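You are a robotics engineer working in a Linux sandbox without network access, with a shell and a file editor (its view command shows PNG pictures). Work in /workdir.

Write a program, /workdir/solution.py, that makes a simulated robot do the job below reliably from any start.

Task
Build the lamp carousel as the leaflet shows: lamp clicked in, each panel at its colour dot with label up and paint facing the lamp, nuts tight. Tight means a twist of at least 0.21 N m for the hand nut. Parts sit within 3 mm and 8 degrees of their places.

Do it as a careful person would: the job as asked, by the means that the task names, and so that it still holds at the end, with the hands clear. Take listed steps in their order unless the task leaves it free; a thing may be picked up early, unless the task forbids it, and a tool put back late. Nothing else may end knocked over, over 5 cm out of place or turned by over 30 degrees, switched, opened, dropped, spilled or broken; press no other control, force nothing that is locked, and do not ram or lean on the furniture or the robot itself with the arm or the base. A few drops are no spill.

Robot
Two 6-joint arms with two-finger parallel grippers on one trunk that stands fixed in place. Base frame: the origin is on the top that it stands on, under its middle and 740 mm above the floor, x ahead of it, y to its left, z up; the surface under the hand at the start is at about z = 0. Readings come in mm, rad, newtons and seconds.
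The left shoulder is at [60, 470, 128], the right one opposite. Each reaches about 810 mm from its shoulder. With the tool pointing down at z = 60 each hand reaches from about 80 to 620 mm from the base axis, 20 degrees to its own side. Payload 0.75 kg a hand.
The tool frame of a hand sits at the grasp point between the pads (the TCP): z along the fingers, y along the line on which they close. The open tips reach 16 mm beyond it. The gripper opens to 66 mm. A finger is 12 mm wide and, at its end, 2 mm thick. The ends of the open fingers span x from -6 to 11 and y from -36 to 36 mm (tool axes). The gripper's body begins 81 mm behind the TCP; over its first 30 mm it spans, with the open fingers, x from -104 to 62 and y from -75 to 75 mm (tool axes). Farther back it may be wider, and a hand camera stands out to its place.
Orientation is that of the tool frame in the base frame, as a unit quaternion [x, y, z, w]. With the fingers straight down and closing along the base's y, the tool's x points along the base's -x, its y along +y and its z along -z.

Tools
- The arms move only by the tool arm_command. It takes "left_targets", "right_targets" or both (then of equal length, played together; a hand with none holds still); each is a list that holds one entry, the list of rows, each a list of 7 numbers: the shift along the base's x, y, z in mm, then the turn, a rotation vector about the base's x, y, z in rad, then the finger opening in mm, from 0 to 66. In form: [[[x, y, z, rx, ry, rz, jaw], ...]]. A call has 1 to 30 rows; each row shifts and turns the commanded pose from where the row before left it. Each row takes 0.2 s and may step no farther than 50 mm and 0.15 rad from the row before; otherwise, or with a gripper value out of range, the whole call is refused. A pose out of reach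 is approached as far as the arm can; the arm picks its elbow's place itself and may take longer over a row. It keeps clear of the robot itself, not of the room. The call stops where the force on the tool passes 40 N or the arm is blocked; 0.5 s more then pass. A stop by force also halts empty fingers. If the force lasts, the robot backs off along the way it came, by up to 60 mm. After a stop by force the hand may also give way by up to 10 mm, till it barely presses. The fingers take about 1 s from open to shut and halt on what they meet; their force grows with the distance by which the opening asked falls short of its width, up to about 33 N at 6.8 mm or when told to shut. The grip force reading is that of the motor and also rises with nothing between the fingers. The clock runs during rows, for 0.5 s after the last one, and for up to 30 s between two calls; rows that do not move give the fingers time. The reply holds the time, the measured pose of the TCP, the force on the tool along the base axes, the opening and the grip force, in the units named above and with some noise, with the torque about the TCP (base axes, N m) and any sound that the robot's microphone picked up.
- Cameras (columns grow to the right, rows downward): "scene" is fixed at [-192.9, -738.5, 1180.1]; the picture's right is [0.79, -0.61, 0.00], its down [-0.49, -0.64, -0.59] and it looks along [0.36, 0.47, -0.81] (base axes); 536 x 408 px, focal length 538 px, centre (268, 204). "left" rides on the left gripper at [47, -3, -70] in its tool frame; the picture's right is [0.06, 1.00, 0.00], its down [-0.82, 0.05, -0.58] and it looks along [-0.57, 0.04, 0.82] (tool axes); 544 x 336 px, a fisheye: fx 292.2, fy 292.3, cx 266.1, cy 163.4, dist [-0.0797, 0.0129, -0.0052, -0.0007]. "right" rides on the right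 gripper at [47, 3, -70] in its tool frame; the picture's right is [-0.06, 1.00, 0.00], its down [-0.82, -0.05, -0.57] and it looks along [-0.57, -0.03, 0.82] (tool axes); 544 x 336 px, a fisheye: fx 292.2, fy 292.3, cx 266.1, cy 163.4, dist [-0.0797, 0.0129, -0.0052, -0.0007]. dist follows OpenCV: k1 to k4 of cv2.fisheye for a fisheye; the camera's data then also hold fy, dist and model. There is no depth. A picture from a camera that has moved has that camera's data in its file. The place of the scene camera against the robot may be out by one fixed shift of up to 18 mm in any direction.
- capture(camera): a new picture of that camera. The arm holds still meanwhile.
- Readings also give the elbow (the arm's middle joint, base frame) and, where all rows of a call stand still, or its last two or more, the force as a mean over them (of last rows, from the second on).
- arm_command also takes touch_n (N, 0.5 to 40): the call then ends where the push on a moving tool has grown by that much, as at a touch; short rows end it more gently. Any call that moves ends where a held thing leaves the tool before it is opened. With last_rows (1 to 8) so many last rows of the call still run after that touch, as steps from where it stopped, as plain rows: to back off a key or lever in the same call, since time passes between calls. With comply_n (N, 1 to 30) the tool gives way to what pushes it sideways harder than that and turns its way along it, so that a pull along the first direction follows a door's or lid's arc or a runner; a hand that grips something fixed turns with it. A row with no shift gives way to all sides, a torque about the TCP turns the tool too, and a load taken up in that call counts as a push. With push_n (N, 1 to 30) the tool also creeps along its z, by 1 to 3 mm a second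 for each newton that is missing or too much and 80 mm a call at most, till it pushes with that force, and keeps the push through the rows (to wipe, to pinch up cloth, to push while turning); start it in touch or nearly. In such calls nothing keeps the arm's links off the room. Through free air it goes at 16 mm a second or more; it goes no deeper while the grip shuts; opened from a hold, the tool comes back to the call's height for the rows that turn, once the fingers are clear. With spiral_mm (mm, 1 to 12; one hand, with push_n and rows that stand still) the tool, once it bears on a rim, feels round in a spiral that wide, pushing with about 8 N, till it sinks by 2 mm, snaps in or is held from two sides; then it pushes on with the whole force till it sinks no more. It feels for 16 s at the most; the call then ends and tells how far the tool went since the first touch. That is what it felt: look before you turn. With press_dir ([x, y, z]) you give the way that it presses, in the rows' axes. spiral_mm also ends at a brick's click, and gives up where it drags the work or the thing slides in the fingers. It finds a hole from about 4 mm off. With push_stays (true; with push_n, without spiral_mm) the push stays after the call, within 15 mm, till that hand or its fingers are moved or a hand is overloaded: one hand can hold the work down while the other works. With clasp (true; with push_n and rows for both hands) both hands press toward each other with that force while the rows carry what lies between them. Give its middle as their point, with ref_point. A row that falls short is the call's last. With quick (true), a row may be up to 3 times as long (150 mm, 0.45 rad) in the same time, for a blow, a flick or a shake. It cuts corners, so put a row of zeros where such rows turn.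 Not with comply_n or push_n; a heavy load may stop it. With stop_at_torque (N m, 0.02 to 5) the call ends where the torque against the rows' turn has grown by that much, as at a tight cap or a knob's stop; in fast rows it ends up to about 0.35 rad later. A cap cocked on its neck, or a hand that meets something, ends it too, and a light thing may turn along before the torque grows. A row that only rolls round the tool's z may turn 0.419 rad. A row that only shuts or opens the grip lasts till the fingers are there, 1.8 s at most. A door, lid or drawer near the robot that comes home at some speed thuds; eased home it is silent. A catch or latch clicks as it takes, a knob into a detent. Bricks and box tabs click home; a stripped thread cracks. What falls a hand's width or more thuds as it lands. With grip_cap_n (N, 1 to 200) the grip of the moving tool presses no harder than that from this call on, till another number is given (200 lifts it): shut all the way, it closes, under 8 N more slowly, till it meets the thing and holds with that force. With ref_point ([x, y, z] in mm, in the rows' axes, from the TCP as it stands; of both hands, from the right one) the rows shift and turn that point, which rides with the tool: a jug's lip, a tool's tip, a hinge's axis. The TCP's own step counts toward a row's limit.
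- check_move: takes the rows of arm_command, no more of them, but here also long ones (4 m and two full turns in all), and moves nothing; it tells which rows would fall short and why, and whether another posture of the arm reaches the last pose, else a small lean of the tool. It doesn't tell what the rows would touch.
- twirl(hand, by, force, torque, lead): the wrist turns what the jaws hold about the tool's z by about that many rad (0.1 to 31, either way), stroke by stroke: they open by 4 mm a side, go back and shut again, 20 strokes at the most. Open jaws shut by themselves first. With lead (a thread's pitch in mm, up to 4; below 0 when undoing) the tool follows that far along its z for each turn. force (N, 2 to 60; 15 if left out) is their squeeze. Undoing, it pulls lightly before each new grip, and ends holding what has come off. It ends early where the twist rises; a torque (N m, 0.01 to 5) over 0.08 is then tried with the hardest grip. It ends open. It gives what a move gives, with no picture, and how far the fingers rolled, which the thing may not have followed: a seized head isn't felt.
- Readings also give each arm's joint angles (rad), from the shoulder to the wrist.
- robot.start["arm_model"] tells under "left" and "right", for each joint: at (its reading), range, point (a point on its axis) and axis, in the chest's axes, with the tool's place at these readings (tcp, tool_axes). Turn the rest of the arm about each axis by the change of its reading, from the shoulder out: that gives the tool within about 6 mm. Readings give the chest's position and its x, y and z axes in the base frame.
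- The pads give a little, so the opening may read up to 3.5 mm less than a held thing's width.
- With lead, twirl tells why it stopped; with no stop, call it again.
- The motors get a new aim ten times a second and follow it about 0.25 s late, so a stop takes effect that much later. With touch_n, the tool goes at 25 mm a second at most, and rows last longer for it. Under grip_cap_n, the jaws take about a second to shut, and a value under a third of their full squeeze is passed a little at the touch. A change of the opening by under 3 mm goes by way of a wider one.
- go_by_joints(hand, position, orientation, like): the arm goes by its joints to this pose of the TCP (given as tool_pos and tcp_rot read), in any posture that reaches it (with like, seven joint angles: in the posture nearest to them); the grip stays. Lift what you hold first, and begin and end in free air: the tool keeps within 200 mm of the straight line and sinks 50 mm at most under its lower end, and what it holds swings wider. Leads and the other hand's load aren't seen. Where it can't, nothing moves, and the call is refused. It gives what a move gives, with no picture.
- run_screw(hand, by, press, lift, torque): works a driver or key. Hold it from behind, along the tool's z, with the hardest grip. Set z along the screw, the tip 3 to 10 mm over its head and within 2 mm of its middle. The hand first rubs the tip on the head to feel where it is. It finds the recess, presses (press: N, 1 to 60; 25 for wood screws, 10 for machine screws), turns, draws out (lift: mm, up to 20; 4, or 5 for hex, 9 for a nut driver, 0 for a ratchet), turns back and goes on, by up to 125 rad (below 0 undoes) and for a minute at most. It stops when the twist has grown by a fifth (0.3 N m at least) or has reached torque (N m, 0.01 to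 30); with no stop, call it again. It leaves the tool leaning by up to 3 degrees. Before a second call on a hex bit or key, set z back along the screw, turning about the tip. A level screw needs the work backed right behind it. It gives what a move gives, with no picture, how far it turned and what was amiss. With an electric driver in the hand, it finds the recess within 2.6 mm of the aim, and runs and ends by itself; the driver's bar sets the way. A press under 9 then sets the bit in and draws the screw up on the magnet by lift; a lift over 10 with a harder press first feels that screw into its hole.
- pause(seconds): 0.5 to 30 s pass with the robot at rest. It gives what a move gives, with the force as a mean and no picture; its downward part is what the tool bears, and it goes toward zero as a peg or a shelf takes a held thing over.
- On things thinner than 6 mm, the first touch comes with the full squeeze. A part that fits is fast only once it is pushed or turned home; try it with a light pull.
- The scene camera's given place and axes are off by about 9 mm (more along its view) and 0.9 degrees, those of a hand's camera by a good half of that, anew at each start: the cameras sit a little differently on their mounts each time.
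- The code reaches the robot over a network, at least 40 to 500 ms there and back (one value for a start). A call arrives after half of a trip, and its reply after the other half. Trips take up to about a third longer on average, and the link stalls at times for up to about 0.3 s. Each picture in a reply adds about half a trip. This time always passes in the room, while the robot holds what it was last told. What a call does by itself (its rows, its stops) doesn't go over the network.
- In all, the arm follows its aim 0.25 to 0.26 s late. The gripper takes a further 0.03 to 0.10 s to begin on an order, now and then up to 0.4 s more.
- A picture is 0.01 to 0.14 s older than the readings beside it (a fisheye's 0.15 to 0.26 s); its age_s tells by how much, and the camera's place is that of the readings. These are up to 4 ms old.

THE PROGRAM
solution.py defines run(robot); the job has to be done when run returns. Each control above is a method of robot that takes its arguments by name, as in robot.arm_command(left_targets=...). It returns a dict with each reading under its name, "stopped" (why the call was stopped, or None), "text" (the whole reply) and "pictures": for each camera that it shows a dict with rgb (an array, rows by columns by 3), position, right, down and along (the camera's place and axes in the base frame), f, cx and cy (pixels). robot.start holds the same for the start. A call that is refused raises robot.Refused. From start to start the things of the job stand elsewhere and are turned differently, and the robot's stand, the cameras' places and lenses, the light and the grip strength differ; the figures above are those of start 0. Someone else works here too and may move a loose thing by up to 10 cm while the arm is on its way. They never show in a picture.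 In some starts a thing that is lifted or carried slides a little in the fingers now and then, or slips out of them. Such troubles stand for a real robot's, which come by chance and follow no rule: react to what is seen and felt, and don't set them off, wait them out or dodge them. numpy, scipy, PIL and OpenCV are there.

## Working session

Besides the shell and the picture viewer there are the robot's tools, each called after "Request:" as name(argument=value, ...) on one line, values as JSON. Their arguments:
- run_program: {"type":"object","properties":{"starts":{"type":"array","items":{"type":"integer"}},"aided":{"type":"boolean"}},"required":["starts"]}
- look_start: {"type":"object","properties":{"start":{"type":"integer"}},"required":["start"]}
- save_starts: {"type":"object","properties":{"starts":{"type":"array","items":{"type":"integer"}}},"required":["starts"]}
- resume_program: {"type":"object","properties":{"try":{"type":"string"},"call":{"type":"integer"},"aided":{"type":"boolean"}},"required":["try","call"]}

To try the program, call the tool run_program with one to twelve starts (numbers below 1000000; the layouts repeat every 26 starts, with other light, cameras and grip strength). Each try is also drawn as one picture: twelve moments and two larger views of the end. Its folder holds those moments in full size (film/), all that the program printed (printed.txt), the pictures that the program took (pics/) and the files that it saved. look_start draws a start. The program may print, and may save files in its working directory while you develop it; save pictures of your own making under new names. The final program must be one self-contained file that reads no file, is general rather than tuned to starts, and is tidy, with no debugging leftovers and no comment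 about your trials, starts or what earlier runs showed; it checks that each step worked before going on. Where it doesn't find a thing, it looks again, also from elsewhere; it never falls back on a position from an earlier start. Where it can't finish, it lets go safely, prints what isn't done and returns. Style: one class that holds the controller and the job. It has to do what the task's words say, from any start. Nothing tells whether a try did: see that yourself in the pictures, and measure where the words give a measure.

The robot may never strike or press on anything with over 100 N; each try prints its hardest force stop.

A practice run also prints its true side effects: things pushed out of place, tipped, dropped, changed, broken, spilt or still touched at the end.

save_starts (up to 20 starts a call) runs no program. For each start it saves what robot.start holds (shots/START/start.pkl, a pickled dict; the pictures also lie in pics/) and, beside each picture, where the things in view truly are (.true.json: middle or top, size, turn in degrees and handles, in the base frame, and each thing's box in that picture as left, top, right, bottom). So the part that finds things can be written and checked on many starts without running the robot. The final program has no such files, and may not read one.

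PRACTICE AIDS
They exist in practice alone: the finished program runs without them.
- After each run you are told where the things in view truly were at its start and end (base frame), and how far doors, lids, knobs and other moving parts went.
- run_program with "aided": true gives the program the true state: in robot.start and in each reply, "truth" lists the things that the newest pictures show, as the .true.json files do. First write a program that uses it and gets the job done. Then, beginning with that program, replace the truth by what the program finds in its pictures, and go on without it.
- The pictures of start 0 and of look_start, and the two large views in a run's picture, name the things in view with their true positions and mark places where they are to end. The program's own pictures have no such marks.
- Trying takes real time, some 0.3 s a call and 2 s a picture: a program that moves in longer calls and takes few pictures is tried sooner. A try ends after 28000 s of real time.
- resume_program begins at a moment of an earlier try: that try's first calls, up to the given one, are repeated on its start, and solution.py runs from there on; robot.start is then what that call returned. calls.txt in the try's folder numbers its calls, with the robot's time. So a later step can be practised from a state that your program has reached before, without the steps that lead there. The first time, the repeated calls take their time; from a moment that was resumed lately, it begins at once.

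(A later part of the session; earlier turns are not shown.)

```bash
cd /workdir && sed -n 235,460p src/e_hands.py
```

```text
        def goal(height):
            return self.frame(seat.parent) @ shift(0, 0, height) @ local @ inverse(thing.local)

        def aim(gate, views):
            for view in range(views):
                if view == 0 or np.linalg.eigvalsh(self.doubt(thing, seat.parent)[:2, :2])[-1] > 0.5 ** 2:
                    self.watch(helper, thing, seat.parent, placed(goal(0), SWEEP if thing.kind == "nut" else hand_solids(arm.opening)))
                    self.look_over(arm, seat, [helper])
            self.servo(arm, lambda: goal(gate + 5), thing.local[:3, 3], lambda: self.look_over(arm, seat, (arm, helper)), 2.5, DEG)

        self.travel(arm, goal(seat.gates[0] + self.headroom(thing) + 1))
        self.look_over(arm, seat, [arm])
        if seat.parent is None:
            self.lower(arm, local, seat, 12, 0)
            return local
        for gate, end in zip(seat.gates, [height + 8 for height in seat.gates[1:]] + [0]):
            for attempt, feeler in enumerate(FEELERS):
                if attempt % 6 == 5:
                    self.centre(arm)
                aim(gate, 2 * (attempt == 0 or attempt % 3 == 2))
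                aimed = local @ shift(*feeler, 0)
                self.settle(arm, apply(self.frame(seat.parent) @ aimed, (gate + 3) * Z), thing.local[:3, 3], 0.45)
                passed = self.lower(arm, aimed, seat, gate, end)
                if self.bites(arm) if thing.kind == "nut" else passed and (end or self.is_down(arm, aimed, seat)):
                    break
                self.loosen(thing, self.play(arm, 0.7, 0.2, 0.01, 0.003))
                self.slide(arm, (gate + 6 - self.height_over(thing, seat)) * Z, thing.local[:3, 3], free=False)
            else:
                raise RuntimeError(f"the {thing.name} doesn't go in")
        return local

    def height_over(self, thing, seat):
        return (inverse(seat.local) @ self.relative(thing, seat.parent))[2, 3]

    def lower(self, arm, local, seat, gate, end):
        """Lets a part down past a gate, in steps so short that it only leans where it catches. Tells whether it got down."""
        thing = arm.held
        for height in [level for level in (gate - 3, gate - 8, gate - 17, gate - 45, gate - 85) if level > end + 2] + [end]:
            lever = 0.7 * (gate - height) * Z
            point = apply(thing.local, lever)
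            for _ in range(2):
                self.slide(arm, apply(self.frame(seat.parent) @ local, lever + height * Z) - apply(self.frame(arm), point), point, 6, False)
                self.note("lower", height, to_twist(inverse(local) @ self.relative(thing, seat.parent)) * np.repeat([1, 1 / DEG], 3), self.reply[arm.name + "_contact_force"])
                if self.height_over(thing, seat) < height + {0: seat.near, gate - 3: 5}.get(height, 3):
                    break
            else:
                return False
        return True

    def is_down(self, arm, local, seat):
        """Looks whether a part has truly gone down, and not just slid up in the fingers, and helps it on."""
        for _ in range(3):
            self.loosen(arm.held, self.play(arm, 0.7, 0.2, 0.005, 0.003))
            self.look_over(arm, seat, (arm, self.other(arm)))
            self.note("down?", to_twist(inverse(local) @ self.relative(arm.held, seat.parent)) * np.repeat([1, 1 / DEG], 3))
            if length(self.relative(arm.held, seat.parent)[:2, 2]) > 7 * DEG:
                break
            if self.height_over(arm.held, seat) < seat.near:
                return True
            if not self.lower(arm, local, seat, 0, 0):
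                break
        return False

    def release(self, arm, seat, local):
        """Lets go of a part. A panel is first held loosely until it has come to rest."""
        thing = arm.held
        if thing.kind == "panel":
            self.set_jaw(arm, LOOSELY)
            self.send(arm, [arm.command] * 6, free=False)
        self.set_jaw(arm, min(arm.hold.opening, arm.hold.width + 10))
        arm.held, thing.seat = None, seat
        self.assume(thing, seat.parent, local, (0.6, 0.6, 0.6, 0.01, 0.02, 0.015) if seat.parent else (2, 2, 0.02, 1e-4, 1e-4, 0.2 if thing.kind == "nut" else 0.03))
        self.slide(arm, -35 * self.frame(arm)[:3, 2], PINCH)

    def leans(self, panel):
        """Tells whether a panel leans in its slot, from pictures that show it nearly edge-on."""
        slot, scores = self.frame(self.base) @ panel.seat.local, np.zeros(len(STANCES))
        edges = apply(slot, lattice([0], (-25, 25), (60, 90, 118)))

        def liking(eye):
            way = unit(apply(inverse(slot), eye) - 80 * Z)
            return 0.15 * (way[0] > 0) - 2 * abs(abs(way[0]) - 0.3) - abs(way[2] - 0.55) - hidden(eye, edges, solids).mean()

        def suppose(stance):
            self.assume(panel, self.base, panel.seat.local @ stance, (0.4, 0.6, 0.3, 0.003, 0.003, 0.008))

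        for _ in range(4):
            solids = self.solids((panel, self.left, self.right), cameras=True)
            shot = self.look_at(apply(slot, 55 * Z), 170, 280, liking)
            for k, stance in enumerate(STANCES if self.see(shot, self.base, 0.45) else ()):
                suppose(stance)
                if found := self.match(shot, panel):
                    scores[k] += (found.fits - 0.5) @ found.edges[:, 2] / 120 - 0.2 * found.surprise
            self.note("STANCE", panel.name, scores.round(1), "way", unit(apply(inverse(slot), self.camera_of(shot)[:3, 3]) - 80 * Z))
            if scores.max() > max(np.median(scores) + 10, 0):
                break
        suppose(STANCES[scores.argmax()])
        self.real(panel)
        return scores[0] <= max(4, *scores[1:])

    def stand_upright(self, panel):
        """Nudges a panel that leans with loosely closed fingers, each time a little farther against its lean, until it stands."""
        goal = panel.seat.local
        for _ in range(7):
            if not self.leans(panel):
                return
            goal = goal @ shift(-10 * panel.seat.local[:3, 0] @ panel.local[:3, 2], 0, 0)
            move = self.plan(panel, panel.seat)
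            self.note("STRAIGHTEN", panel.name, move.arm.name, round(move.merit, 3), "lean", round(np.arccos(-move.grip[2, 2] * 0.99999) / DEG))
            if move.merit <= 0:
                break
            self.park(self.other(move.arm))
            self.approach(panel, move)
            self.set_jaw(move.arm, LOOSELY)
            self.settle(move.arm, apply(self.frame(self.base) @ goal @ move.grip, PINCH), PINCH, 0.8)
            move.arm.held = panel
            self.release(move.arm, panel.seat, panel.seat.local)
        print(f"The {panel.name} may still lean in its slot.")

    # ------------------------------------------------------------ screwing

    def roll(self, arm, angle, down=0.0, lead=0.0):
        """Turns a hand about its own axis while it goes down and its joints' aims change by lead. Returns the wrist's twist."""
        start, shares = chain(arm.name, solve_joints(arm.name, arm.command)[0] + lead)[-1], np.linspace(0, 1, 2 + int(abs(angle) / 0.144))[1:]
        self.send(arm, start @ shift(0, 0, down * shares) @ spin(2, angle * shares), free=False)
        self.note("roll", round(angle, 2), "T", self.reply[arm.name + "_torque"], "F", self.reply[arm.name + "_contact_force"], "w", arm.opening, "lag6", round(solve_joints(arm.name, arm.command)[0][5] - arm.joints[5], 3), "nut in tool", [apply(self.relative(each, arm), 11 * Z).round(1) for each in self.named("nut") if length(self.relative(each, arm)[:3, 3]) < 50])
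        return -arm.command[:3, 2] @ self.reply[arm.name + "_torque"]

    def wrist_range(self, arm, limit):
        """The angles between which a hand that stands over the carousel can roll freely."""
        angles, now = np.linspace(-limit - 0.2, limit + 0.2, 25), np.clip(arm.joints[5], -limit, limit)
        room = self.room(arm, arm.joints + np.outer(angles - arm.joints[5], np.eye(6)[5]), self.solids((arm, arm.held, *self.family(self.base))))
        ends = angles[(room < 8) | (abs(angles) > limit + 0.1)]
        return max(ends[ends < now], default=now - 0.2) + 0.2, min(ends[ends > now], default=now + 0.2) - 0.2

    def holds_fast(self, arm):
        """Tries with a light pull whether a part that the hand presses down has become fast. If so, the hand eases off."""
        pressing, height = arm.command, self.frame(arm)[2, 3]
        self.slide(arm, 5 * Z, PINCH, free=False)
        self.note("PULL", round(self.frame(arm)[2, 3] - height, 1), self.reply[arm.name + "_contact_force"])
        if self.frame(arm)[2, 3] > height + 0.7:
            return False
        self.send(arm, [pressing @ shift(0, 0, -2.5)], free=False)
        return True

    def bites(self, arm):
        """Gives a nut that rests on its rod a first turn. Tells whether the thread holds it."""
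        arm.held.turned = min(2.6, self.wrist_range(arm, 2.75)[1] - arm.joints[5])
        self.roll(arm, arm.held.turned, 2.5)
        if self.holds_fast(arm):
            return True
        self.roll(arm, -arm.held.turned)
        return False

    def regrip(self, arm, nut, wrist, force):
        """Lets go of a nut on its rod, turns the wrist back to an angle and grips the nut again."""
        self.set_jaw(arm, 38)
        lean = length(self.frame(arm)[:2, 2])
        over_ring = apply(self.frame(arm), 16 * Z)[2] - 35 * lean - RING_TOP
        if over_ring < 3.5:
            self.slide(arm, (6 - over_ring) * Z, SPINDLE, free=False)
            nut.eased = 0
        self.roll(arm, wrist - arm.joints[5], 0, nut.eased)
        nut.eased = 0
        self.loosen(nut, spread(0, 0, 0.2, 0, 0, 0.15))
        self.loosen(self.base, 0.1 * SHIFTED)
        self.locate(arm, nut)
        for _ in range(2):
            miss = apply(self.frame(nut), (11 + 12 * lean) * Z) - apply(self.frame(arm), SPINDLE)
            if length(miss * (1, 1, 0.8)) > 1.8:
                self.slide(arm, miss, SPINDLE)
        self.shut_on(arm, nut, force)

    def turn_nut(self, arm, nut, angle):
        """Turns a nut with the big joints at ease, so that they give way to any side. Returns the twist."""
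        lead = (solve_joints(arm.name, arm.command)[0] - arm.joints - trailing(arm.name, arm.joints)[0]) * (1, 1, 1, 0, 0, 0)
        twist = self.roll(arm, angle, LEAD * angle * (nut.turned < RUN_DOWN), -lead)
        nut.eased += lead
        nut.turned += angle
        nut.local = nut.local @ spin(2, -angle)
        nut.local[2, 3] = THREAD_START - LEAD * min(nut.turned, RUN_DOWN)
        return twist

    def tighten(self, arm, nut, limit, twists):
        """Turns a nut on in short steps, but not so far that it works out of the fingers. Tells whether it is tight."""
        start = self.relative(nut, arm)[:2, 3]
        while arm.joints[5] < limit and length(self.relative(nut, arm)[:2, 3] - start) < 2.5 and arm.opening > arm.hold.width - 0.7:
            twists.append(self.turn_nut(arm, nut, 0.25) - np.median(self.idling))
            self.note("TWISTS", np.round(twists, 2), "grip", self.reply[arm.name + "_gripper_force"])
            if twists[-1] > 1.6 * TIGHT or sum(np.array(twists) > 1.1 * TIGHT) > 3:
                return True
        return False

    def screw_down(self, nut, move):
        """Runs a nut down with a light grip, then turns it on in short steps with the hardest one until it is tight."""
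        away = length(self.relative(nut, move.arm)[:3, 3]) > 40
        move = self.plan(nut, nut.seat) if away else move
        arm = move.arm
        self.park(self.other(arm))
        if away:
            self.approach(nut, move)
        (low, high), nut.eased = self.wrist_range(arm, 2.15), 0
        if high - low < 1:
            raise RuntimeError("the hand has no room to turn the nut")
        while nut.turned < RUN_DOWN - 0.5:
            angle = min(high - low, RUN_DOWN - 0.3 - nut.turned)
            self.regrip(arm, nut, np.clip(-angle / 2, low, high - angle), 20)
            self.idling.append(self.turn_nut(arm, nut, angle))
        twists = [0]
        for _ in range(6):
            self.regrip(arm, nut, np.clip(-1.2, low, high - 1), 200)
            if self.tighten(arm, nut, high, twists):
                break
        self.set_jaw(arm, 38)
        self.slide(arm, -35 * self.frame(arm)[:3, 2], PINCH)
        if max(twists) < 1.1 * TIGHT:
            raise RuntimeError("the nut doesn't get tight")
        self.loosen(nut, spread(0, 0, 0.2, 0, 0, 0.2))
        self.locate(arm, nut)
        self.real(nut)
```

```bash
cd /workdir && cat src/g_fallen.py
```

```text
    # ------------------------------------------------------------ finding a part that has fallen

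    def traces(self, shot, thing):
        """For each pixel: whether it shows the part's tint or paint, the grain there, and how far the view is free."""
        camera, tints, own = self.camera_of(shot), tints_of(shot.rgb), TINT_OF[thing.kind]
        rows, columns = np.indices(shot.free.shape)[:, 1::3, 1::3]
        points = apply(camera, pixel_rays(shot.lens, np.c_[columns.ravel(), rows.ravel()]))

        def depth(tints_that_count):
            skip = [each for each in self.things if TINT_OF[each.kind] not in tints_that_count]
            holders = copies(self.base.local @ list(SLOTS.values()), HOLDER) * ("black" in tints_that_count)
            found = sight(camera[:3, 3], points, ROBOT_SOLIDS + holders + self.solids((thing, shot.arm, *skip), cameras=True), 2)
            return cv2.resize(np.minimum(found, 1e4).reshape(rows.shape), shot.free.shape[::-1], interpolation=cv2.INTER_NEAREST)

        explained = np.dstack([depth((own, "motley")), depth(("red", "amber", "blue", "motley"))]) < 1e4
        likeness_of_both = np.dstack([likeness(tints, own), paint_likeness(tints, thing.name)])
        grain = sum(gradient(plane, 1.0) ** 2 for plane in cv2.split(shot.rgb))
        grain = cv2.GaussianBlur(np.dstack([grain.real, grain.imag]) / (abs(grain) + 1)[..., None], (0, 0), 1.5)
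        signs = np.dstack([np.minimum(2 * likeness_of_both - 1, np.where(explained, 0.05, 1)), grain])
        return np.dstack([signs * shot.free[..., None], depth(TINT_OF.values())]).astype(np.float32)

    def likely_poses(self, shots, thing, place):
        """The few poses near a place in which a part best explains what the pictures show and nothing else accounts for."""
        views, flat = [(shot.lens, self.camera_of(shot), self.traces(shot, thing)) for shot in shots], thing.kind == "panel"
        others, middle = ROBOT_SOLIDS + self.solids((thing, self.left, self.right), cameras=True), shift(0, 0, MIDDLE[thing.kind])
        skin, normals, halo = surface_points(placed(inverse(middle), SOLIDS[thing.kind]), self.rng)
        probes, cuts = np.vstack([skin, halo, PANEL_BORDER if flat else skin[::2]]), np.cumsum([len(skin), len(halo)])
        painted, mirror = flat & (normals[:, 0] < -0.5) & (skin[:, 2] < 40), flat & (normals[:, 0] > 0.5)

        def signs(points):
            for lens, camera, maps in views:
                local = apply(inverse(camera), points).astype(np.float32)
                pixels = project(lens, local)
                found = sample(maps, pixels)
                yield camera[:3, 3], pixels, found[..., :4] * (length(local) < found[..., 4] + 6)[..., None]

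        def score(frames):
            points, outward, total = apply(frames, probes), normals @ np.swapaxes(frames[:, :3, :3], 1, 2), 0
            for eye, pixels, found in signs(points):
                way, (on, around, border) = unit(eye - frames[:, :3, 3]), np.split(found, cuts, 1)
                front = np.maximum(outward @ way[:, :, None], 0)[..., 0]
                # The back of a panel is a mirror, and only pale where it shows the ceiling.
                trust = np.where(mirror, np.clip(0.15 + 2 * front * outward[..., 2] - way[:, 2:], 0.05, 0.5), 1)
                spill = np.maximum(around[..., :1 + flat].max(2), 0).mean(1, keepdims=True)
                total += 4 * (front * (np.where(painted, 1.5 * on[..., 1], on[..., 0]) * trust - 0.6 * spill)).mean(1)
                if flat:
                    along = unit(np.roll(pixels[:, cuts[1]:], -1, 1) - pixels[:, cuts[1]:]) @ (1, -1j)
                    total -= 2 * (border[..., 2:] @ (1, 1j) * along ** 2).real.mean(1)
            afloat, far = abs(clearance(points[:, cuts[1]:], 0, others, 12) - 2), length(frames[:, :2, 3] - place[:2])
            return total / len(views) - 0.04 * np.maximum(afloat - 3, 0) - 0.003 * np.clip(far - 90, 0, 100)

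        spots = place * (1, 1, 0) + self.rng.uniform(-1, 1, (300, 300, 3)) ** (1, 1, 2) * (240, 240, 140)
        promise = np.maximum(1 + sum(found[..., 0] + flat * (found[..., 1] + (found[..., 1] != 0)) for _, _, found in signs(spots)), 0.05)
        promise = (promise ** 2 * np.exp(-(length((spots - place)[..., :2]) / 150) ** 2)).ravel()
        turns = Rotation.random(4000, self.rng).as_matrix()
        turns[::2] = (spin(2, self.rng.uniform(-np.pi, np.pi, 2000)) @ spin(1, self.rng.integers(4, size=2000) * np.pi / 2))[:, :3, :3]
        frames = pose(turns, self.rng.choice(spots.reshape(-1, 3), 4000, p=promise / promise.sum())) @ pose(place=-0.8 * self.rng.choice(skin, 4000))
        frames[:, 2, 3] -= np.minimum(apply(frames, skin)[..., 2].min(1), 0)
        return [frame @ inverse(middle) for frame in climb(score, frames, skin, self.rng)]

    def views_of(self, thing, point, count, near, far):
        """Pictures of a point from different sides."""
        shots, ways, solids = [], [], self.solids([thing] + [arm for arm in self.arms.values() if arm.held is None], cameras=True)

        def liking(eye):
            way = unit(eye - point)
            return min([0.7, *(length(way - other) for other in ways)]) + 0.8 * way[2] - hidden(eye, point[None], solids)[0]

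        for _ in range(count):
            shots.append(self.look_at(point, near, far, liking))
            ways.append(unit(self.camera_of(shots[-1])[:3, 3] - point))
            for each in self.things:
                if each.kind in ("base", "panel rack", "lamp rack"):
                    self.see(shots[-1], each)
        return shots

    def best_fit(self, shots, thing, start):
        """Lays a part's edges on some pictures without changing what is believed. Returns the share that fits, and the pose."""
        believed = self.things + [self.left.camera, self.right.camera]
        before = self.cov.copy(), thing.parent, [each.local for each in believed], [arm.errors.copy() for arm in self.arms.values()]
        self.assume(thing, None, start, np.zeros(6))
        self.loosen(thing, tumbled(thing.kind, 4, 0.05))
        self.confirm(shots, thing)
        matches = [found for shot in self.review(shots) if (found := self.match(shot, thing))]
        frame, share = thing.local, sum(found.fits.sum() for found in matches) / (20 + sum(len(found.fits) + 5 for found in matches))
        self.cov, thing.parent = before[:2]
        for each, local in zip(believed, before[2]):
            each.local = local
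        for arm, errors in zip(self.arms.values(), before[3]):
            arm.errors = errors
        self.note("fit", round(share, 2), apply(frame, MIDDLE[thing.kind] * Z).round(), round(tilt(frame) / DEG), "gap", self.gaps_under(thing, frame).round(1))
        return share, frame

    def ranked_fits(self, shots, thing, starts):
        """The poses that a part's edges lead to from these, the best first. It can't be where a like part is."""
        middle, fits = MIDDLE[thing.kind] * Z, [self.best_fit(shots, thing, start) for start in starts]
        others = [apply(self.frame(each), middle) for each in self.things if each.kind == thing.kind and each is not thing]
        return [frame for share, frame in sorted(fits, key=lambda fit: -fit[0])
                if share > 0.45 and all(length(apply(frame, middle) - other) > 12 for other in others)]

    def hunt(self, shots, thing, place):
        """Looks round a place for a part that may lie in any way. Tells whether it was found."""
        shots[:0] = self.views_of(thing, place * (1, 1, 0) + 30 * Z, 4, 280, 380)
        parent, local, middle = thing.parent, thing.local, MIDDLE[thing.kind] * Z
        for frame in self.ranked_fits(shots, thing, [self.frame(thing), *self.likely_poses(shots, thing, place)]):
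            self.assume(thing, None, frame, np.zeros(6))
            self.loosen(thing, tumbled(thing.kind, 3, 0.04))
            if not self.confirm(shots, thing):
                continue
            close = self.views_of(thing, apply(thing.local, middle), 3, *np.add((150, 230), 70 * (thing.kind == "ring")))
            if thing.kind in SQUAT:
                starts = [thing.local, *pose(place=apply(thing.local, middle)) @ ATTITUDES @ pose(place=-middle)]
                self.assume(thing, None, [*self.ranked_fits(close, thing, starts), thing.local][0], np.zeros(6))
            self.loosen(thing, tumbled(thing.kind, 2, 0.03))
            if not self.confirm(close, thing):
                continue
            ends = np.outer((0, 2), middle)
            if parent and (length(apply(thing.local, ends) - apply(self.frame(parent) @ local, ends)) < (3, 7)).all():
                self.attach(thing, parent)
            else:
                self.accept_fallen(close, thing)
            return True
        self.assume(thing, parent, local, (1, 1, 1, 0.01, 0.01, 0.01))
        return False

    def accept_fallen(self, shots, thing):
        """Settles which way round a fallen part lies, that it doesn't reach into the table, and how far it has to be lifted."""
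        self.tell_ends(shots, thing)
        self.loosen(thing, tumbled(thing.kind, 1, 0.01))
        self.confirm(shots, thing)
        if thing.kind == "ring":
            self.find_holes(shots, thing)
        skin, up = surface_points(SOLIDS[thing.kind], self.rng, 600)[0], thing.local[2, :3]
        lowest = skin[(skin @ up).argmin()]
        height, slopes = apply(thing.local, lowest)[2], np.r_[up, np.cross(lowest, up)]
        if height < 3:
            self.constrain(thing, None, slopes * (0.5 - height) / (slopes @ slopes), slopes, 0.7)
        gaps = self.gaps_under(thing, shift(0, 0, np.arange(30, 150, 10)) @ thing.local)
        thing.seat = seat_on(None, thing.local, 30 + 10 * np.argmax(gaps > 4), slack=8)
        self.note("FALLEN", thing.name, apply(thing.local, MIDDLE[thing.kind] * Z).round(1), "z axis", thing.local[:3, 2], "x axis", thing.local[:3, 0], "low", round(height, 1), "gate", thing.seat.gates)
        self.real(thing)

    def gaps_under(self, thing, frames):
        """How far a part at these poses would be from the table and the other things."""
        points = surface_points(SOLIDS[thing.kind], self.rng, 300)[0]
        return clearance(apply(frames, points), 0.6, self.solids((thing, self.left, self.right)))

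    def turn_over(self, thing, flip):
        slopes, thing.local = adjoint(inverse(flip)), thing.local @ flip
        self.cov[thing.index] = slopes @ self.cov[thing.index]
        self.cov[:, thing.index] = self.cov[:, thing.index] @ slopes.T

    def tell_face(self, shots, panel):
        """Turns a panel so that its paint is where the pictures show it. Tells whether they do."""
        flips, scores = flips_about(MIDDLE["panel"]), []
        for frame in self.frame(panel) @ np.vstack([flips, flips @ spin(2, np.pi)]):
            facing_it = [shot for shot in shots if unit(apply(inverse(frame), self.camera_of(shot)[:3, 3]) - 60 * Z)[0] < -0.25]
            tints = self.tints_at(facing_it, apply(frame, lattice([-1.5], (-16, -8, 8, 16), (9, 35, 85, 111))), -0.5)
            rows = paint_likeness(tints.T, panel.name).reshape(4, 4).mean(0)
            scores.append(min(rows[0], rows[1:3].max()) - rows[3])
        self.note("face", panel.name, np.array(scores))
        self.turn_over(panel, flips[np.argmax(scores) % 2] @ spin(2, np.argmax(scores) // 2 * np.pi))
        return max(scores) > 0.4

    def tell_ends(self, shots, thing, margin=0.0):
        """Turns a part end for end if its outline, or how it rests, fits better so by the margin. Tells whether that could be seen."""
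        if thing.kind == "panel" and not self.tell_face(shots, thing):
            return False
        flips = flips_about(PAINT_TOP / 2 if thing.kind == "panel" else MIDDLE[thing.kind])
        frames, scores = self.frame(thing) @ flips, np.array([margin, 0])
        for k in range(2):
            matches = [found for shot in self.review(shots) if (found := self.match(shot, thing, tumbled(thing.kind, 1, 0.01)))]
            scores[k] += sum((found.fits - 0.5).sum() for found in matches) / 100
            if thing.kind == "panel":
                tints = self.tints_at(shots, apply(frames[k], lattice([-1.5], range(-20, 21, 5), (104, 110, 116))), -0.5)
                scores[k] += np.mean((likeness(tints.T, "pale") - 0.5 * likeness(tints.T, "mat")) * (tints[:, 0] != 0))
            self.turn_over(thing, flips[1])
        self.note("ends by edges", scores, "gaps", self.gaps_under(thing, frames))
        if thing.kind in SQUAT:
            scores -= 0.04 * abs(self.gaps_under(thing, frames))
        self.turn_over(thing, flips[np.argmax(frames[:, 2, 2] if thing.kind in EITHER_WAY_UP else scores)])
        return True

    # ------------------------------------------------------------ setting a fallen part right

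    def rescue(self, thing, seat):
        """The best grip of any kind on a part as it lies. It should leave the top free for a hand that reaches the seat."""
        moves, solids = [], self.solids((thing, self.left, self.right))
        for arm, hold in product(self.arms.values(), any_holds(thing.kind)):
            tools = self.frame(thing) @ hold.grips
            lever = apply(hold.grips, PINCH)[:, 2] - MIDDLE[thing.kind]
            merit = self.merit(arm, tools @ shift(0, 0, -thing.seat.slack), thing.seat.gates[0], min(hold.opening, hold.width + 12), solids)
            merit *= tools[:, 2, 2] ** 2 * np.exp(-(lever / 60) ** 2) * np.where(lever > 10, 0.4, 1)
            merit *= 1 if self.seat_merit(self.other(arm), thing, seat).max() > 0 else 0.4
            moves.append(Record(merit=merit.max(), arm=arm, hold=hold, grip=hold.grips[merit.argmax()], seat=None))
        return max(moves, key=lambda move: move.merit)

    def check_paint(self, arm):
        """Holds up a panel that had fallen, and has the other hand look where its paint and its label are."""
        thing, side = arm.held, np.sign(SHOULDER[arm.name][1])
        tools = shift(290, side * 60, 300) @ pointing(-side * self.rng.uniform(0.5, 2, 200), self.rng.uniform(0, 1.3, 200)) @ spin(2, self.rng.uniform(-3, 3, 200))
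        for attempt in range(4):
            backs = (tools @ thing.local)[:, :3, 0] * (1 if attempt < 2 else -1)
            merit = self.merit(arm, tools, 0, arm.opening, self.solids((thing, self.left, self.right)))
            self.park(self.other(arm))
            self.travel(arm, tools[np.argmax(np.maximum(merit, 0) * np.maximum(backs @ (0.3, side, -0.3), 0))])
            self.check_load(arm, self.snap(arm))
            middle, face = apply(self.frame(thing), 60 * Z), self.frame(thing)[:3, 0] * (-1 if attempt < 2 else 1)
            shot = self.look_at(middle, 220, 330, lambda eye: unit(eye - middle) @ face + self.rng.uniform(0, 0.1))
            self.see(shot, thing, 0.5, tumbled("panel", 4, 0.05))
            if self.tell_ends([shot], thing, 0.5):
                self.move.grip, self.move.seat = inverse(thing.local), None
                return
        raise RuntimeError(f"the paint of the {thing.name} doesn't show")

    def hand_over(self, giver, seats):
        """Has the other hand take a part by a grip that serves one of the seats, or else by one that frees its top."""
        thing, taker, usual = giver.held, self.other(giver), HOLDS[giver.held.kind]
        if thing.kind in EITHER_WAY_UP and thing.kind != "ring" and apply(inverse(thing.local), PINCH)[2] > MIDDLE[thing.kind]:
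            self.turn_over(thing, flips_about(MIDDLE[thing.kind])[1])
        worth = np.max([self.seat_merit(taker, thing, seat).max(0) * (0.4 if k else 1) for k, seat in enumerate(seats)], 0)
        offers = [(usual, turn @ grip, value) for turn in usual.turns for grip, value in zip(usual.grips, worth) if value > 0]
        offers += [(hold, grip, 1e-3 if hold.width == usual.width else 3e-4) for hold in any_holds(thing.kind)
                   for grip in hold.grips if apply(grip, PINCH)[2] < MIDDLE[thing.kind] + 5]
        holds, options, worth = (np.array(column) for column in zip(*offers))
        gaps = hand_gaps(thing.local @ options, usual.opening, hand_solids(giver.opening) + finger_solids(giver.opening))
        worth *= np.clip((gaps - 3) / 12, 0, 1) * self.rng.uniform(0.7, 1, len(worth))
        best = np.argsort(-worth)[:min(60, np.count_nonzero(worth))]
        if not len(best):
            raise RuntimeError(f"the other hand has no room to take the {thing.name}")
        holds, options, worth = holds[best], options[best], worth[best]

        def liking(tools):
            """The taking hand's camera sees best with the table behind the part."""
            return worth * (1.1 - (tools @ taker.camera.local)[..., 2, 2]) ** 2

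        x, y, z, yaw, lean, roll = self.rng.uniform((220, -70, 260, 0.3, 0, -3), (400, 70, 380, 2.6, 1.6, 3), (600, 6)).T
        stands = shift(x, y, z) @ pointing(-np.sign(SHOULDER[giver.name][1]) * yaw, lean) @ spin(2, roll)
        solids = self.solids((thing, self.left, self.right))
        ease = self.merit(giver, stands, 0, giver.opening, solids)
        stands, ease = stands[np.argsort(-ease)[:150]], -np.sort(-ease)[:150]
        tools = (stands @ thing.local)[:, None] @ options
        promise = ease * (self.merit(taker, tools, 0, usual.opening, []) * liking(tools)).max(1)
        self.park(taker)
        for stand in stands[np.argsort(-promise)[:4]]:
            if self.travel(giver, stand, optional=True):
                self.check_load(giver, self.snap(giver))
                tools = self.frame(thing) @ options
                merit = self.merit(taker, tools, 0, usual.opening, self.solids((thing, taker))) * liking(tools)
                self.note("HANDOVER", np.sort(promise)[-1].round(3), merit.max().round(3), "usual" if holds[merit.argmax()] is usual else "free", "giver", stand[:3, 2], "taker", tools[merit.argmax(), :3, 2])
                if merit.max() > 0:
                    move = Record(arm=taker, hold=holds[merit.argmax()], grip=options[merit.argmax()], seat=None)
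                    self.approach(thing, move)
                    self.shut_on(taker, thing, move.hold.force)
                    self.set_jaw(giver, giver.hold.opening)
                    giver.held, self.move = None, move
                    self.grasped(taker, thing)
                    self.slide(giver, -HOVER * self.frame(giver)[:3, 2], PINCH)
                    self.check_load(taker, self.snap(taker))
                    self.park(giver)
                    return
        raise RuntimeError(f"the hands can't pass the {thing.name}")

    def lay_down(self, arm):
        """Lowers whatever a hand holds, in any grip, until it is on a free spot of the table, and lets go."""
        thing, yaws = arm.held, np.arange(8) * np.pi / 4
        depth = max(16, apply(thing.local, surface_points(SOLIDS[thing.kind], self.rng, 300)[0])[:, 2].max())
        tools = np.vstack([spot.local @ shift(0, 0, depth + 30) @ pointing(yaws, 0) for spot in self.free_spots(thing)])
        merit = self.merit(arm, tools, 0, 66, self.solids((thing, arm))) * self.gaps_under(thing, shift(0, 0, -10) @ tools @ thing.local).clip(0)
        self.travel(arm, tools[merit.argmax()])
        self.slide(arm, -30 * Z, PINCH, 6, False)
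        self.set_jaw(arm, arm.hold.opening)
        self.lose(arm)
        self.slide(arm, 35 * Z, PINCH)

    def lose(self, arm):
        """A part has left a hand. Until it is found, the best guess is that it is back where it came from."""
        thing, arm.held = arm.held, None
        self.fell_at = apply(self.frame(thing), MIDDLE[thing.kind] * Z)
        self.assume(thing, thing.seat.parent, thing.seat.local, (1, 1, 1, 0.01, 0.01, 0.01))
```

```bash
cd /workdir && cat src/f_survey.py
```

```text
    # ------------------------------------------------------------ finding things

    def review(self, shots):
        """Goes through earlier pictures, with the arms believed to stand as they stood then."""
        now = Record(joints=[arm.joints for arm in self.arms.values()])
        for shot in [*shots, now]:
            for arm, joints in zip(self.arms.values(), shot.joints):
                self.set_joints(arm, joints)
            if shot is not now:
                yield shot

    def camera_of(self, shot):
        return chain(shot.arm.name, shot.joints[shot.arm is self.right], shot.arm.errors)[-1] @ shot.arm.camera.local

    def family(self, thing):
        """A thing and all that rides with it."""
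        return [thing] + [rider for each in self.things if each.parent is thing for rider in self.family(each)]

    def tints_at(self, shots, points, grow=1.0):
        """The mean tint at each point over the pictures that show it; grey where none does."""
        total, count, solids = np.zeros((len(points), 3)), 1e-6, self.solids(self.arms.values(), cameras=True)
        for shot in shots:
            camera = self.camera_of(shot)
            pixels = project(shot.lens, apply(inverse(camera), points))
            seen = (in_view(shot, pixels) & ~hidden(camera[:3, 3], points, solids, grow))[:, None]
            total += seen * (tints_of(sample(shot.rgb, pixels[None])[0]).T - (0, *GREY))
            count += seen
        return total / count + (0, *GREY)

    def scan(self, shots, marks, turns, middle, reach, solids=()):
        """Tries a thing in these turns all over a patch of table, outside the solids. Returns the best score and pose."""
        groups = [(tint, np.round(apply(turns, points) / CELL).astype(int)) for tint, points in marks]
        pad, (rows, columns) = max(abs(cells[..., :2]).max() for _, cells in groups), 2 * (np.array(reach) // CELL).astype(int) + 1
        grid = np.r_[middle[:2], 0] + CELL * np.dstack([*np.indices((rows + 2 * pad, columns + 2 * pad))
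                                                        - np.reshape((rows // 2 + pad, columns // 2 + pad), (2, 1, 1)),
                                                        np.zeros((rows + 2 * pad, columns + 2 * pad))])
        planes = {tint: [likeness(tints_of(shot.rgb), tint) for shot in shots] for tint, _ in marks}

        @lru_cache(maxsize=None)
        def layer(tint, level):
            total = np.zeros(grid.shape[:2], np.complex64)
            for shot, plane in zip(shots, planes[tint]):
                camera, points = self.camera_of(shot), grid + level * CELL * Z
                pixels, coarse = project(shot.lens, apply(inverse(camera), points)), points[2::4, 2::4]
                clear = ~hidden(camera[:3, 3], coarse.reshape(-1, 3), solids, 3).reshape(coarse.shape[:2])
                total += in_view(shot, pixels) * cv2.resize(clear.astype(np.float32), grid.shape[1::-1]) * (sample(plane, pixels) + 1j)
            return total

        places = grid[pad:pad + rows, pad:pad + columns]
        free, best = clearance(places[:, :, None] + 13 * Z, 0, solids) > 12, (-1, None)
        bare = np.float32(clearance(grid[:, :, None] + 3 * Z, 0, solids, 3) > 0)
        for k, turn in enumerate(turns):
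            score = free * (sum(bare[pad + x:pad + x + rows, pad + y:pad + y + columns] for x, y, _ in groups[0][1][k]) / len(marks[0][1])) ** 3
            for tint, cells in groups:
                total = sum(layer(tint, z)[pad + x:pad + x + rows, pad + y:pad + y + columns] for x, y, z in cells[k])
                score *= (total.real / (total.imag + 0.15 * len(cells[k]))) ** (1 / len(groups))
            if score.max() > best[0]:
                best = score.max(), pose(place=places.reshape(-1, 3)[score.argmax()]) @ turn
        return best

    def spot(self, shots, kind, middle=TABLE[0], reach=TABLE[1], skip=(), ruled_out=()):
        """Where a thing of this kind stands clear of all others, or None."""
        marks, angles = MARKS[kind]
        turns = shift(0, 0, 14 * (kind == "ring")) @ spin(2, np.arange(*angles) * DEG)
        taken = [*ROBOT_SOLIDS, *ruled_out, *self.solids((*skip, *self.arms.values()), cameras=True)]
        score, frame = self.scan(shots, marks, turns, middle, reach, taken)
        self.note("spot", kind, round(score, 2), frame[:3, 3].round(), round(heading(frame[:3, 0]) / DEG))
        return frame if score > 0.42 else None

    def turned_to_dots(self, shot, frame):
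        """The base's pose, from one that is right but for sixths of a turn; None if the dots don't tell."""
        dots = apply(frame, np.array([apply(slot, DOT) for slot in SLOTS.values()]))
        tints = self.tints_at([shot], (dots[:, None] + circles((0.1, 4), [0], 6)).reshape(-1, 3), -9).reshape(6, -1, 3)
        colours, hues = (tints[..., 1:] - GREY).mean(1), np.array(list(HUES.values())) * DEG
        fits = np.array([np.exp(-(wrapped(heading(colours) - np.roll(hues, k)) / 0.45) ** 2) @ np.minimum(length(colours) / 0.15, 1)
                         for k in range(6)])
        self.note("dots", fits.round(1))
        return frame @ spin(2, fits.argmax() * 60 * DEG) if fits.max() > np.sort(fits)[-2] + 1.3 else None

    def find_base(self, shots):
        """Finds the base in each picture on its own, which also shows how the arms truly stand."""
        found = False
        for shot in self.review(shots):
            frame = self.spot([shot], "base", *((self.base.local[:3, 3], (90, 90)) if found else TABLE), self.things)
            frame = None if frame is None else self.turned_to_dots(shot, frame)
            if frame is not None:
                if not found:
                    self.base = self.base or self.add("base", frame, np.zeros(6))
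                    self.assume(self.base, None, frame, (60, 60, 0.02, 1e-4, 1e-4, 0.2))
                self.constrain(self.base, shot.arm.camera, to_twist(inverse(self.base.local) @ frame), np.eye(6)[[0, 1, 5]], (5, 5, 0.05))
                found = self.see(shot, self.base, 0.55) or found
        return found

    def confirm(self, shots, thing):
        """Takes in what the pictures show of a thing. Returns how many bear it out: 0 if too many don't, None if none could."""
        verdicts = [self.see(shot, thing, 0.6 if thing.kind == "nut" else 0.5) for shot in self.review(shots)]
        self.note("confirm", thing.name, "".join({True: "Y", False: "n", None: "."}[each] for each in verdicts))
        ayes, noes = verdicts.count(True), verdicts.count(False)
        return ayes * (ayes > noes / 2) if ayes + noes else None

    def make_sure(self, shots, thing):
        """Tells whether a thing is where it is believed to be. Where few pictures show it, free hands take new ones."""
        count = self.confirm(shots, thing)
        if count in (None, 1, 2) and not (self.left.held or self.right.held):
            shots += self.views_of(thing, apply(self.frame(thing), MIDDLE.get(thing.kind, 10) * Z), 2, 300, 400)
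            count = self.confirm(shots[-2:], thing)
        return bool(count)

    def find(self, shots, kind, known=None):
        """Looks for a thing that stands on the table, a new one unless one is given. Tells whether it was found."""
        thing = known or self.add(kind, shift(0, 0, -500), np.zeros(6))
        before, ruled_out = (thing.parent, thing.local), []
        for _ in range(3):
            frame = self.spot(shots, kind, *TABLE, self.family(thing) + [self.stand] * (kind == "ring"), ruled_out)
            if frame is None:
                break
            if known and kind == "panel rack":
                frame = frame @ spin(2, np.pi * (frame[:3, 0] @ before[1][:3, 0] < 0))
            self.assume(thing, None, frame, (4, 4, 0.02, 1e-4, 1e-4, {"nut": 0.25, "panel rack": 0.05, "lamp rack": 0.04}.get(kind, 1e-4)))
            if kind not in EDGES or self.make_sure(shots, thing):
                if kind == "ring":
                    self.find_holes(shots, thing)
                    self.find_stand(shots, thing)
                thing.seat = seat_on(None, thing.local, 0)
                return True
            ruled_out += placed(frame, [drum(8, 0, 20)])
        self.assume(thing, *before, (2, 2, 0.02, 1e-4, 1e-4, 0.02))
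        if not known:
            self.things.remove(thing)
        return False

    def find_holes(self, shots, ring):
        """Turns the ring to where its holes show."""
        angles, dents = np.arange(0, 360, 1.5) * DEG, 0
        for shot in shots:
            tints = self.tints_at([shot], apply(self.frame(ring), ROD_CIRCLE * spin(2, angles)[:, :3, 0] + 6 * Z), -2)
            before, after = np.roll(tints, 4, 0), np.roll(tints, -4, 0)
            dent = np.minimum(length(tints - before), length(tints - after)) - length(before - after)
            dents += (np.clip(dent, 0, 0.4) * (np.minimum(before, after)[:, 1] > 0.7)).reshape(3, -1).sum(0)
        dents = dents + 0.7 * (np.roll(dents, 1) + np.roll(dents, -1))
        self.note("holes", dents.argmax() * 1.5, np.sort(dents)[[-1, -3, -6, -10]])
        self.turn_over(ring, spin(2, angles[dents.argmax()] - 30 * DEG))
        self.loosen(ring, spread(1, 1, 0, 0, 0, 0.02))
        self.confirm(shots, ring)

    def find_stand(self, shots, ring):
        frame = self.spot(shots, "ring stand", ring.local[:3, 3], (4, 4), self.things)
        if frame is not None:
            self.stand = self.stand or self.add("ring stand", frame, np.zeros(6))
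            self.stand.local = frame

    def overlook(self, views):
        """Pictures of the table from the free hands, high above it."""
        shots = []
        for arm in self.arms.values():
            self.park(arm)
        for arm, side in ((self.left, 1), (self.right, -1)):
            for x, y, yaw, lean in views:
                if arm.held is None and self.visit(arm, shift(x, side * y, 330) @ pointing(-side * yaw * DEG, lean * DEG)):
                    shots.append(self.snap(arm))
            self.park(arm)
        return shots

    def survey(self):
        """Finds the base and everything that stands round it, looking from more places for what doesn't show."""
        for arm in self.arms.values():
            self.prepare(arm, self.robot.start["pictures"][arm.name])
        shots, rounds = self.overlook(OVERLOOKS[0]), list(OVERLOOKS[1:])

        def seek(*kinds):
            for kind in kinds:
                while not (self.find_base(shots) if kind == "base" else self.find(shots, kind)):
                    if not rounds:
                        raise LookupError(f"didn't find the {kind}")
                    shots.extend(self.overlook(rounds.pop(0)))

        seek("base", "leaflet", "ring", "lamp rack")
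        self.add_rider("lamp", seat_on(*self.named("lamp rack"), RACK_PEGS[0], 14), (0.5, 0.5, 0.1, 0.015, 0.015, 1e-4))
        for peg in RACK_PEGS[1:]:
            self.add_rider("spacer", seat_on(*self.named("lamp rack"), peg, 30), (0.5, 0.5, 0.1, 0.01, 0.01, 1e-4))
        seek("panel rack")
        panels = [self.add_rider("panel", seat_on(*self.named("panel rack"), slot, 16), (0.7, 0.8, 0.1, 0.01, 0.03, 0.015)) for slot in RACK_SLOTS]
        seek("wide tube", "narrow tube", "lid", "nut", "nut", "nut")
        self.walls = ROOM_WALLS
        self.tell_apart(shots, panels)

    def named(self, name):
        return [thing for thing in self.things if thing.name == name]

    def add_rider(self, kind, seat, sigma):
        self.add(kind, seat.local, sigma, seat.parent).seat = seat
        return self.things[-1]

    def tell_apart(self, shots, panels):
        """Finds each panel's painted side and its colour, looking from other sides until all six are told apart."""
        rack, sides, paints = panels[0].parent, spin(2, np.array([0, np.pi])), np.zeros((12, 2))
        for _ in range(6):
            faces = np.vstack([self.frame(panel) @ sides for panel in panels])
            points = apply(faces, lattice([-1.5], (-12, 0, 12), (60, 72, 84)))
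            boards = [board for panel in panels for board in placed(self.frame(panel), SOLIDS["panel"])]

            def frontal(eye):
                return -(unit(eye - points[:, 4]) * faces[:, :3, 0]).sum(1)

            def liking(eye):
                return wanted @ (np.clip(frontal(eye), 0, 0.5) * (~hidden(eye, np.vstack(points), boards)).reshape(12, -1).mean(1))

            for shot in shots:
                colours = self.tints_at([shot], np.vstack(points), -0.5)[:, 1:].reshape(12, -1, 2) - GREY
                colours = colours[range(12), np.argsort(length(colours))[:, -3]]
                better = (frontal(self.camera_of(shot)[:3, 3]) > 0.22) & (length(colours) > length(paints))
                paints[better] = colours[better]
            vivid = length(paints).reshape(6, 2)
            misses = abs(wrapped(heading(paints.reshape(6, 2, 2)[range(6), vivid.argmax(1)])[:, None] - np.array(list(HUES.values())) * DEG))
            names = linear_sum_assignment(misses ** 2)[1]
            told = (vivid.max(1) > np.maximum(0.38, 1.5 * vivid.min(1))) & (misses[range(6), names] < 28 * DEG)
            self.note("paints", vivid.T.round(2).tolist(), names, (misses[range(6), names] / DEG).round())
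            if told.all():
                for panel, side, name in zip(panels, sides[vivid.argmax(1)], names):
                    panel.name, panel.local, panel.seat.local = list(HUES)[name] + " panel", panel.local @ side, panel.seat.local @ side
                return
            wanted = np.repeat(~told, 2) * np.where(length(paints) < 0.01, 1, 0.4) * np.tile(self.rng.uniform(0.5, 1, 2), 6)
            shots = [self.look_at(apply(rack.local, 70 * Z), 220, 330, liking)]
            self.confirm(shots, rack)
        raise RuntimeError("couldn't tell the panels apart")

    def look_at(self, point, near, far, liking):
        """A picture of a point by a free hand, from where the camera's place is liked best."""
        views = [(liking((tool @ arm.camera.local)[:3, 3]), arm, tool) for arm in self.arms.values() if arm.held is None
                 for tool in self.viewpoints(arm, point, self.solids((arm,)), near, far)]
        for _, arm, tool in sorted(views, key=lambda view: -view[0])[:5]:
            if self.visit(arm, tool):
                return self.snap(arm)
        raise RuntimeError("found no place to look from")
```

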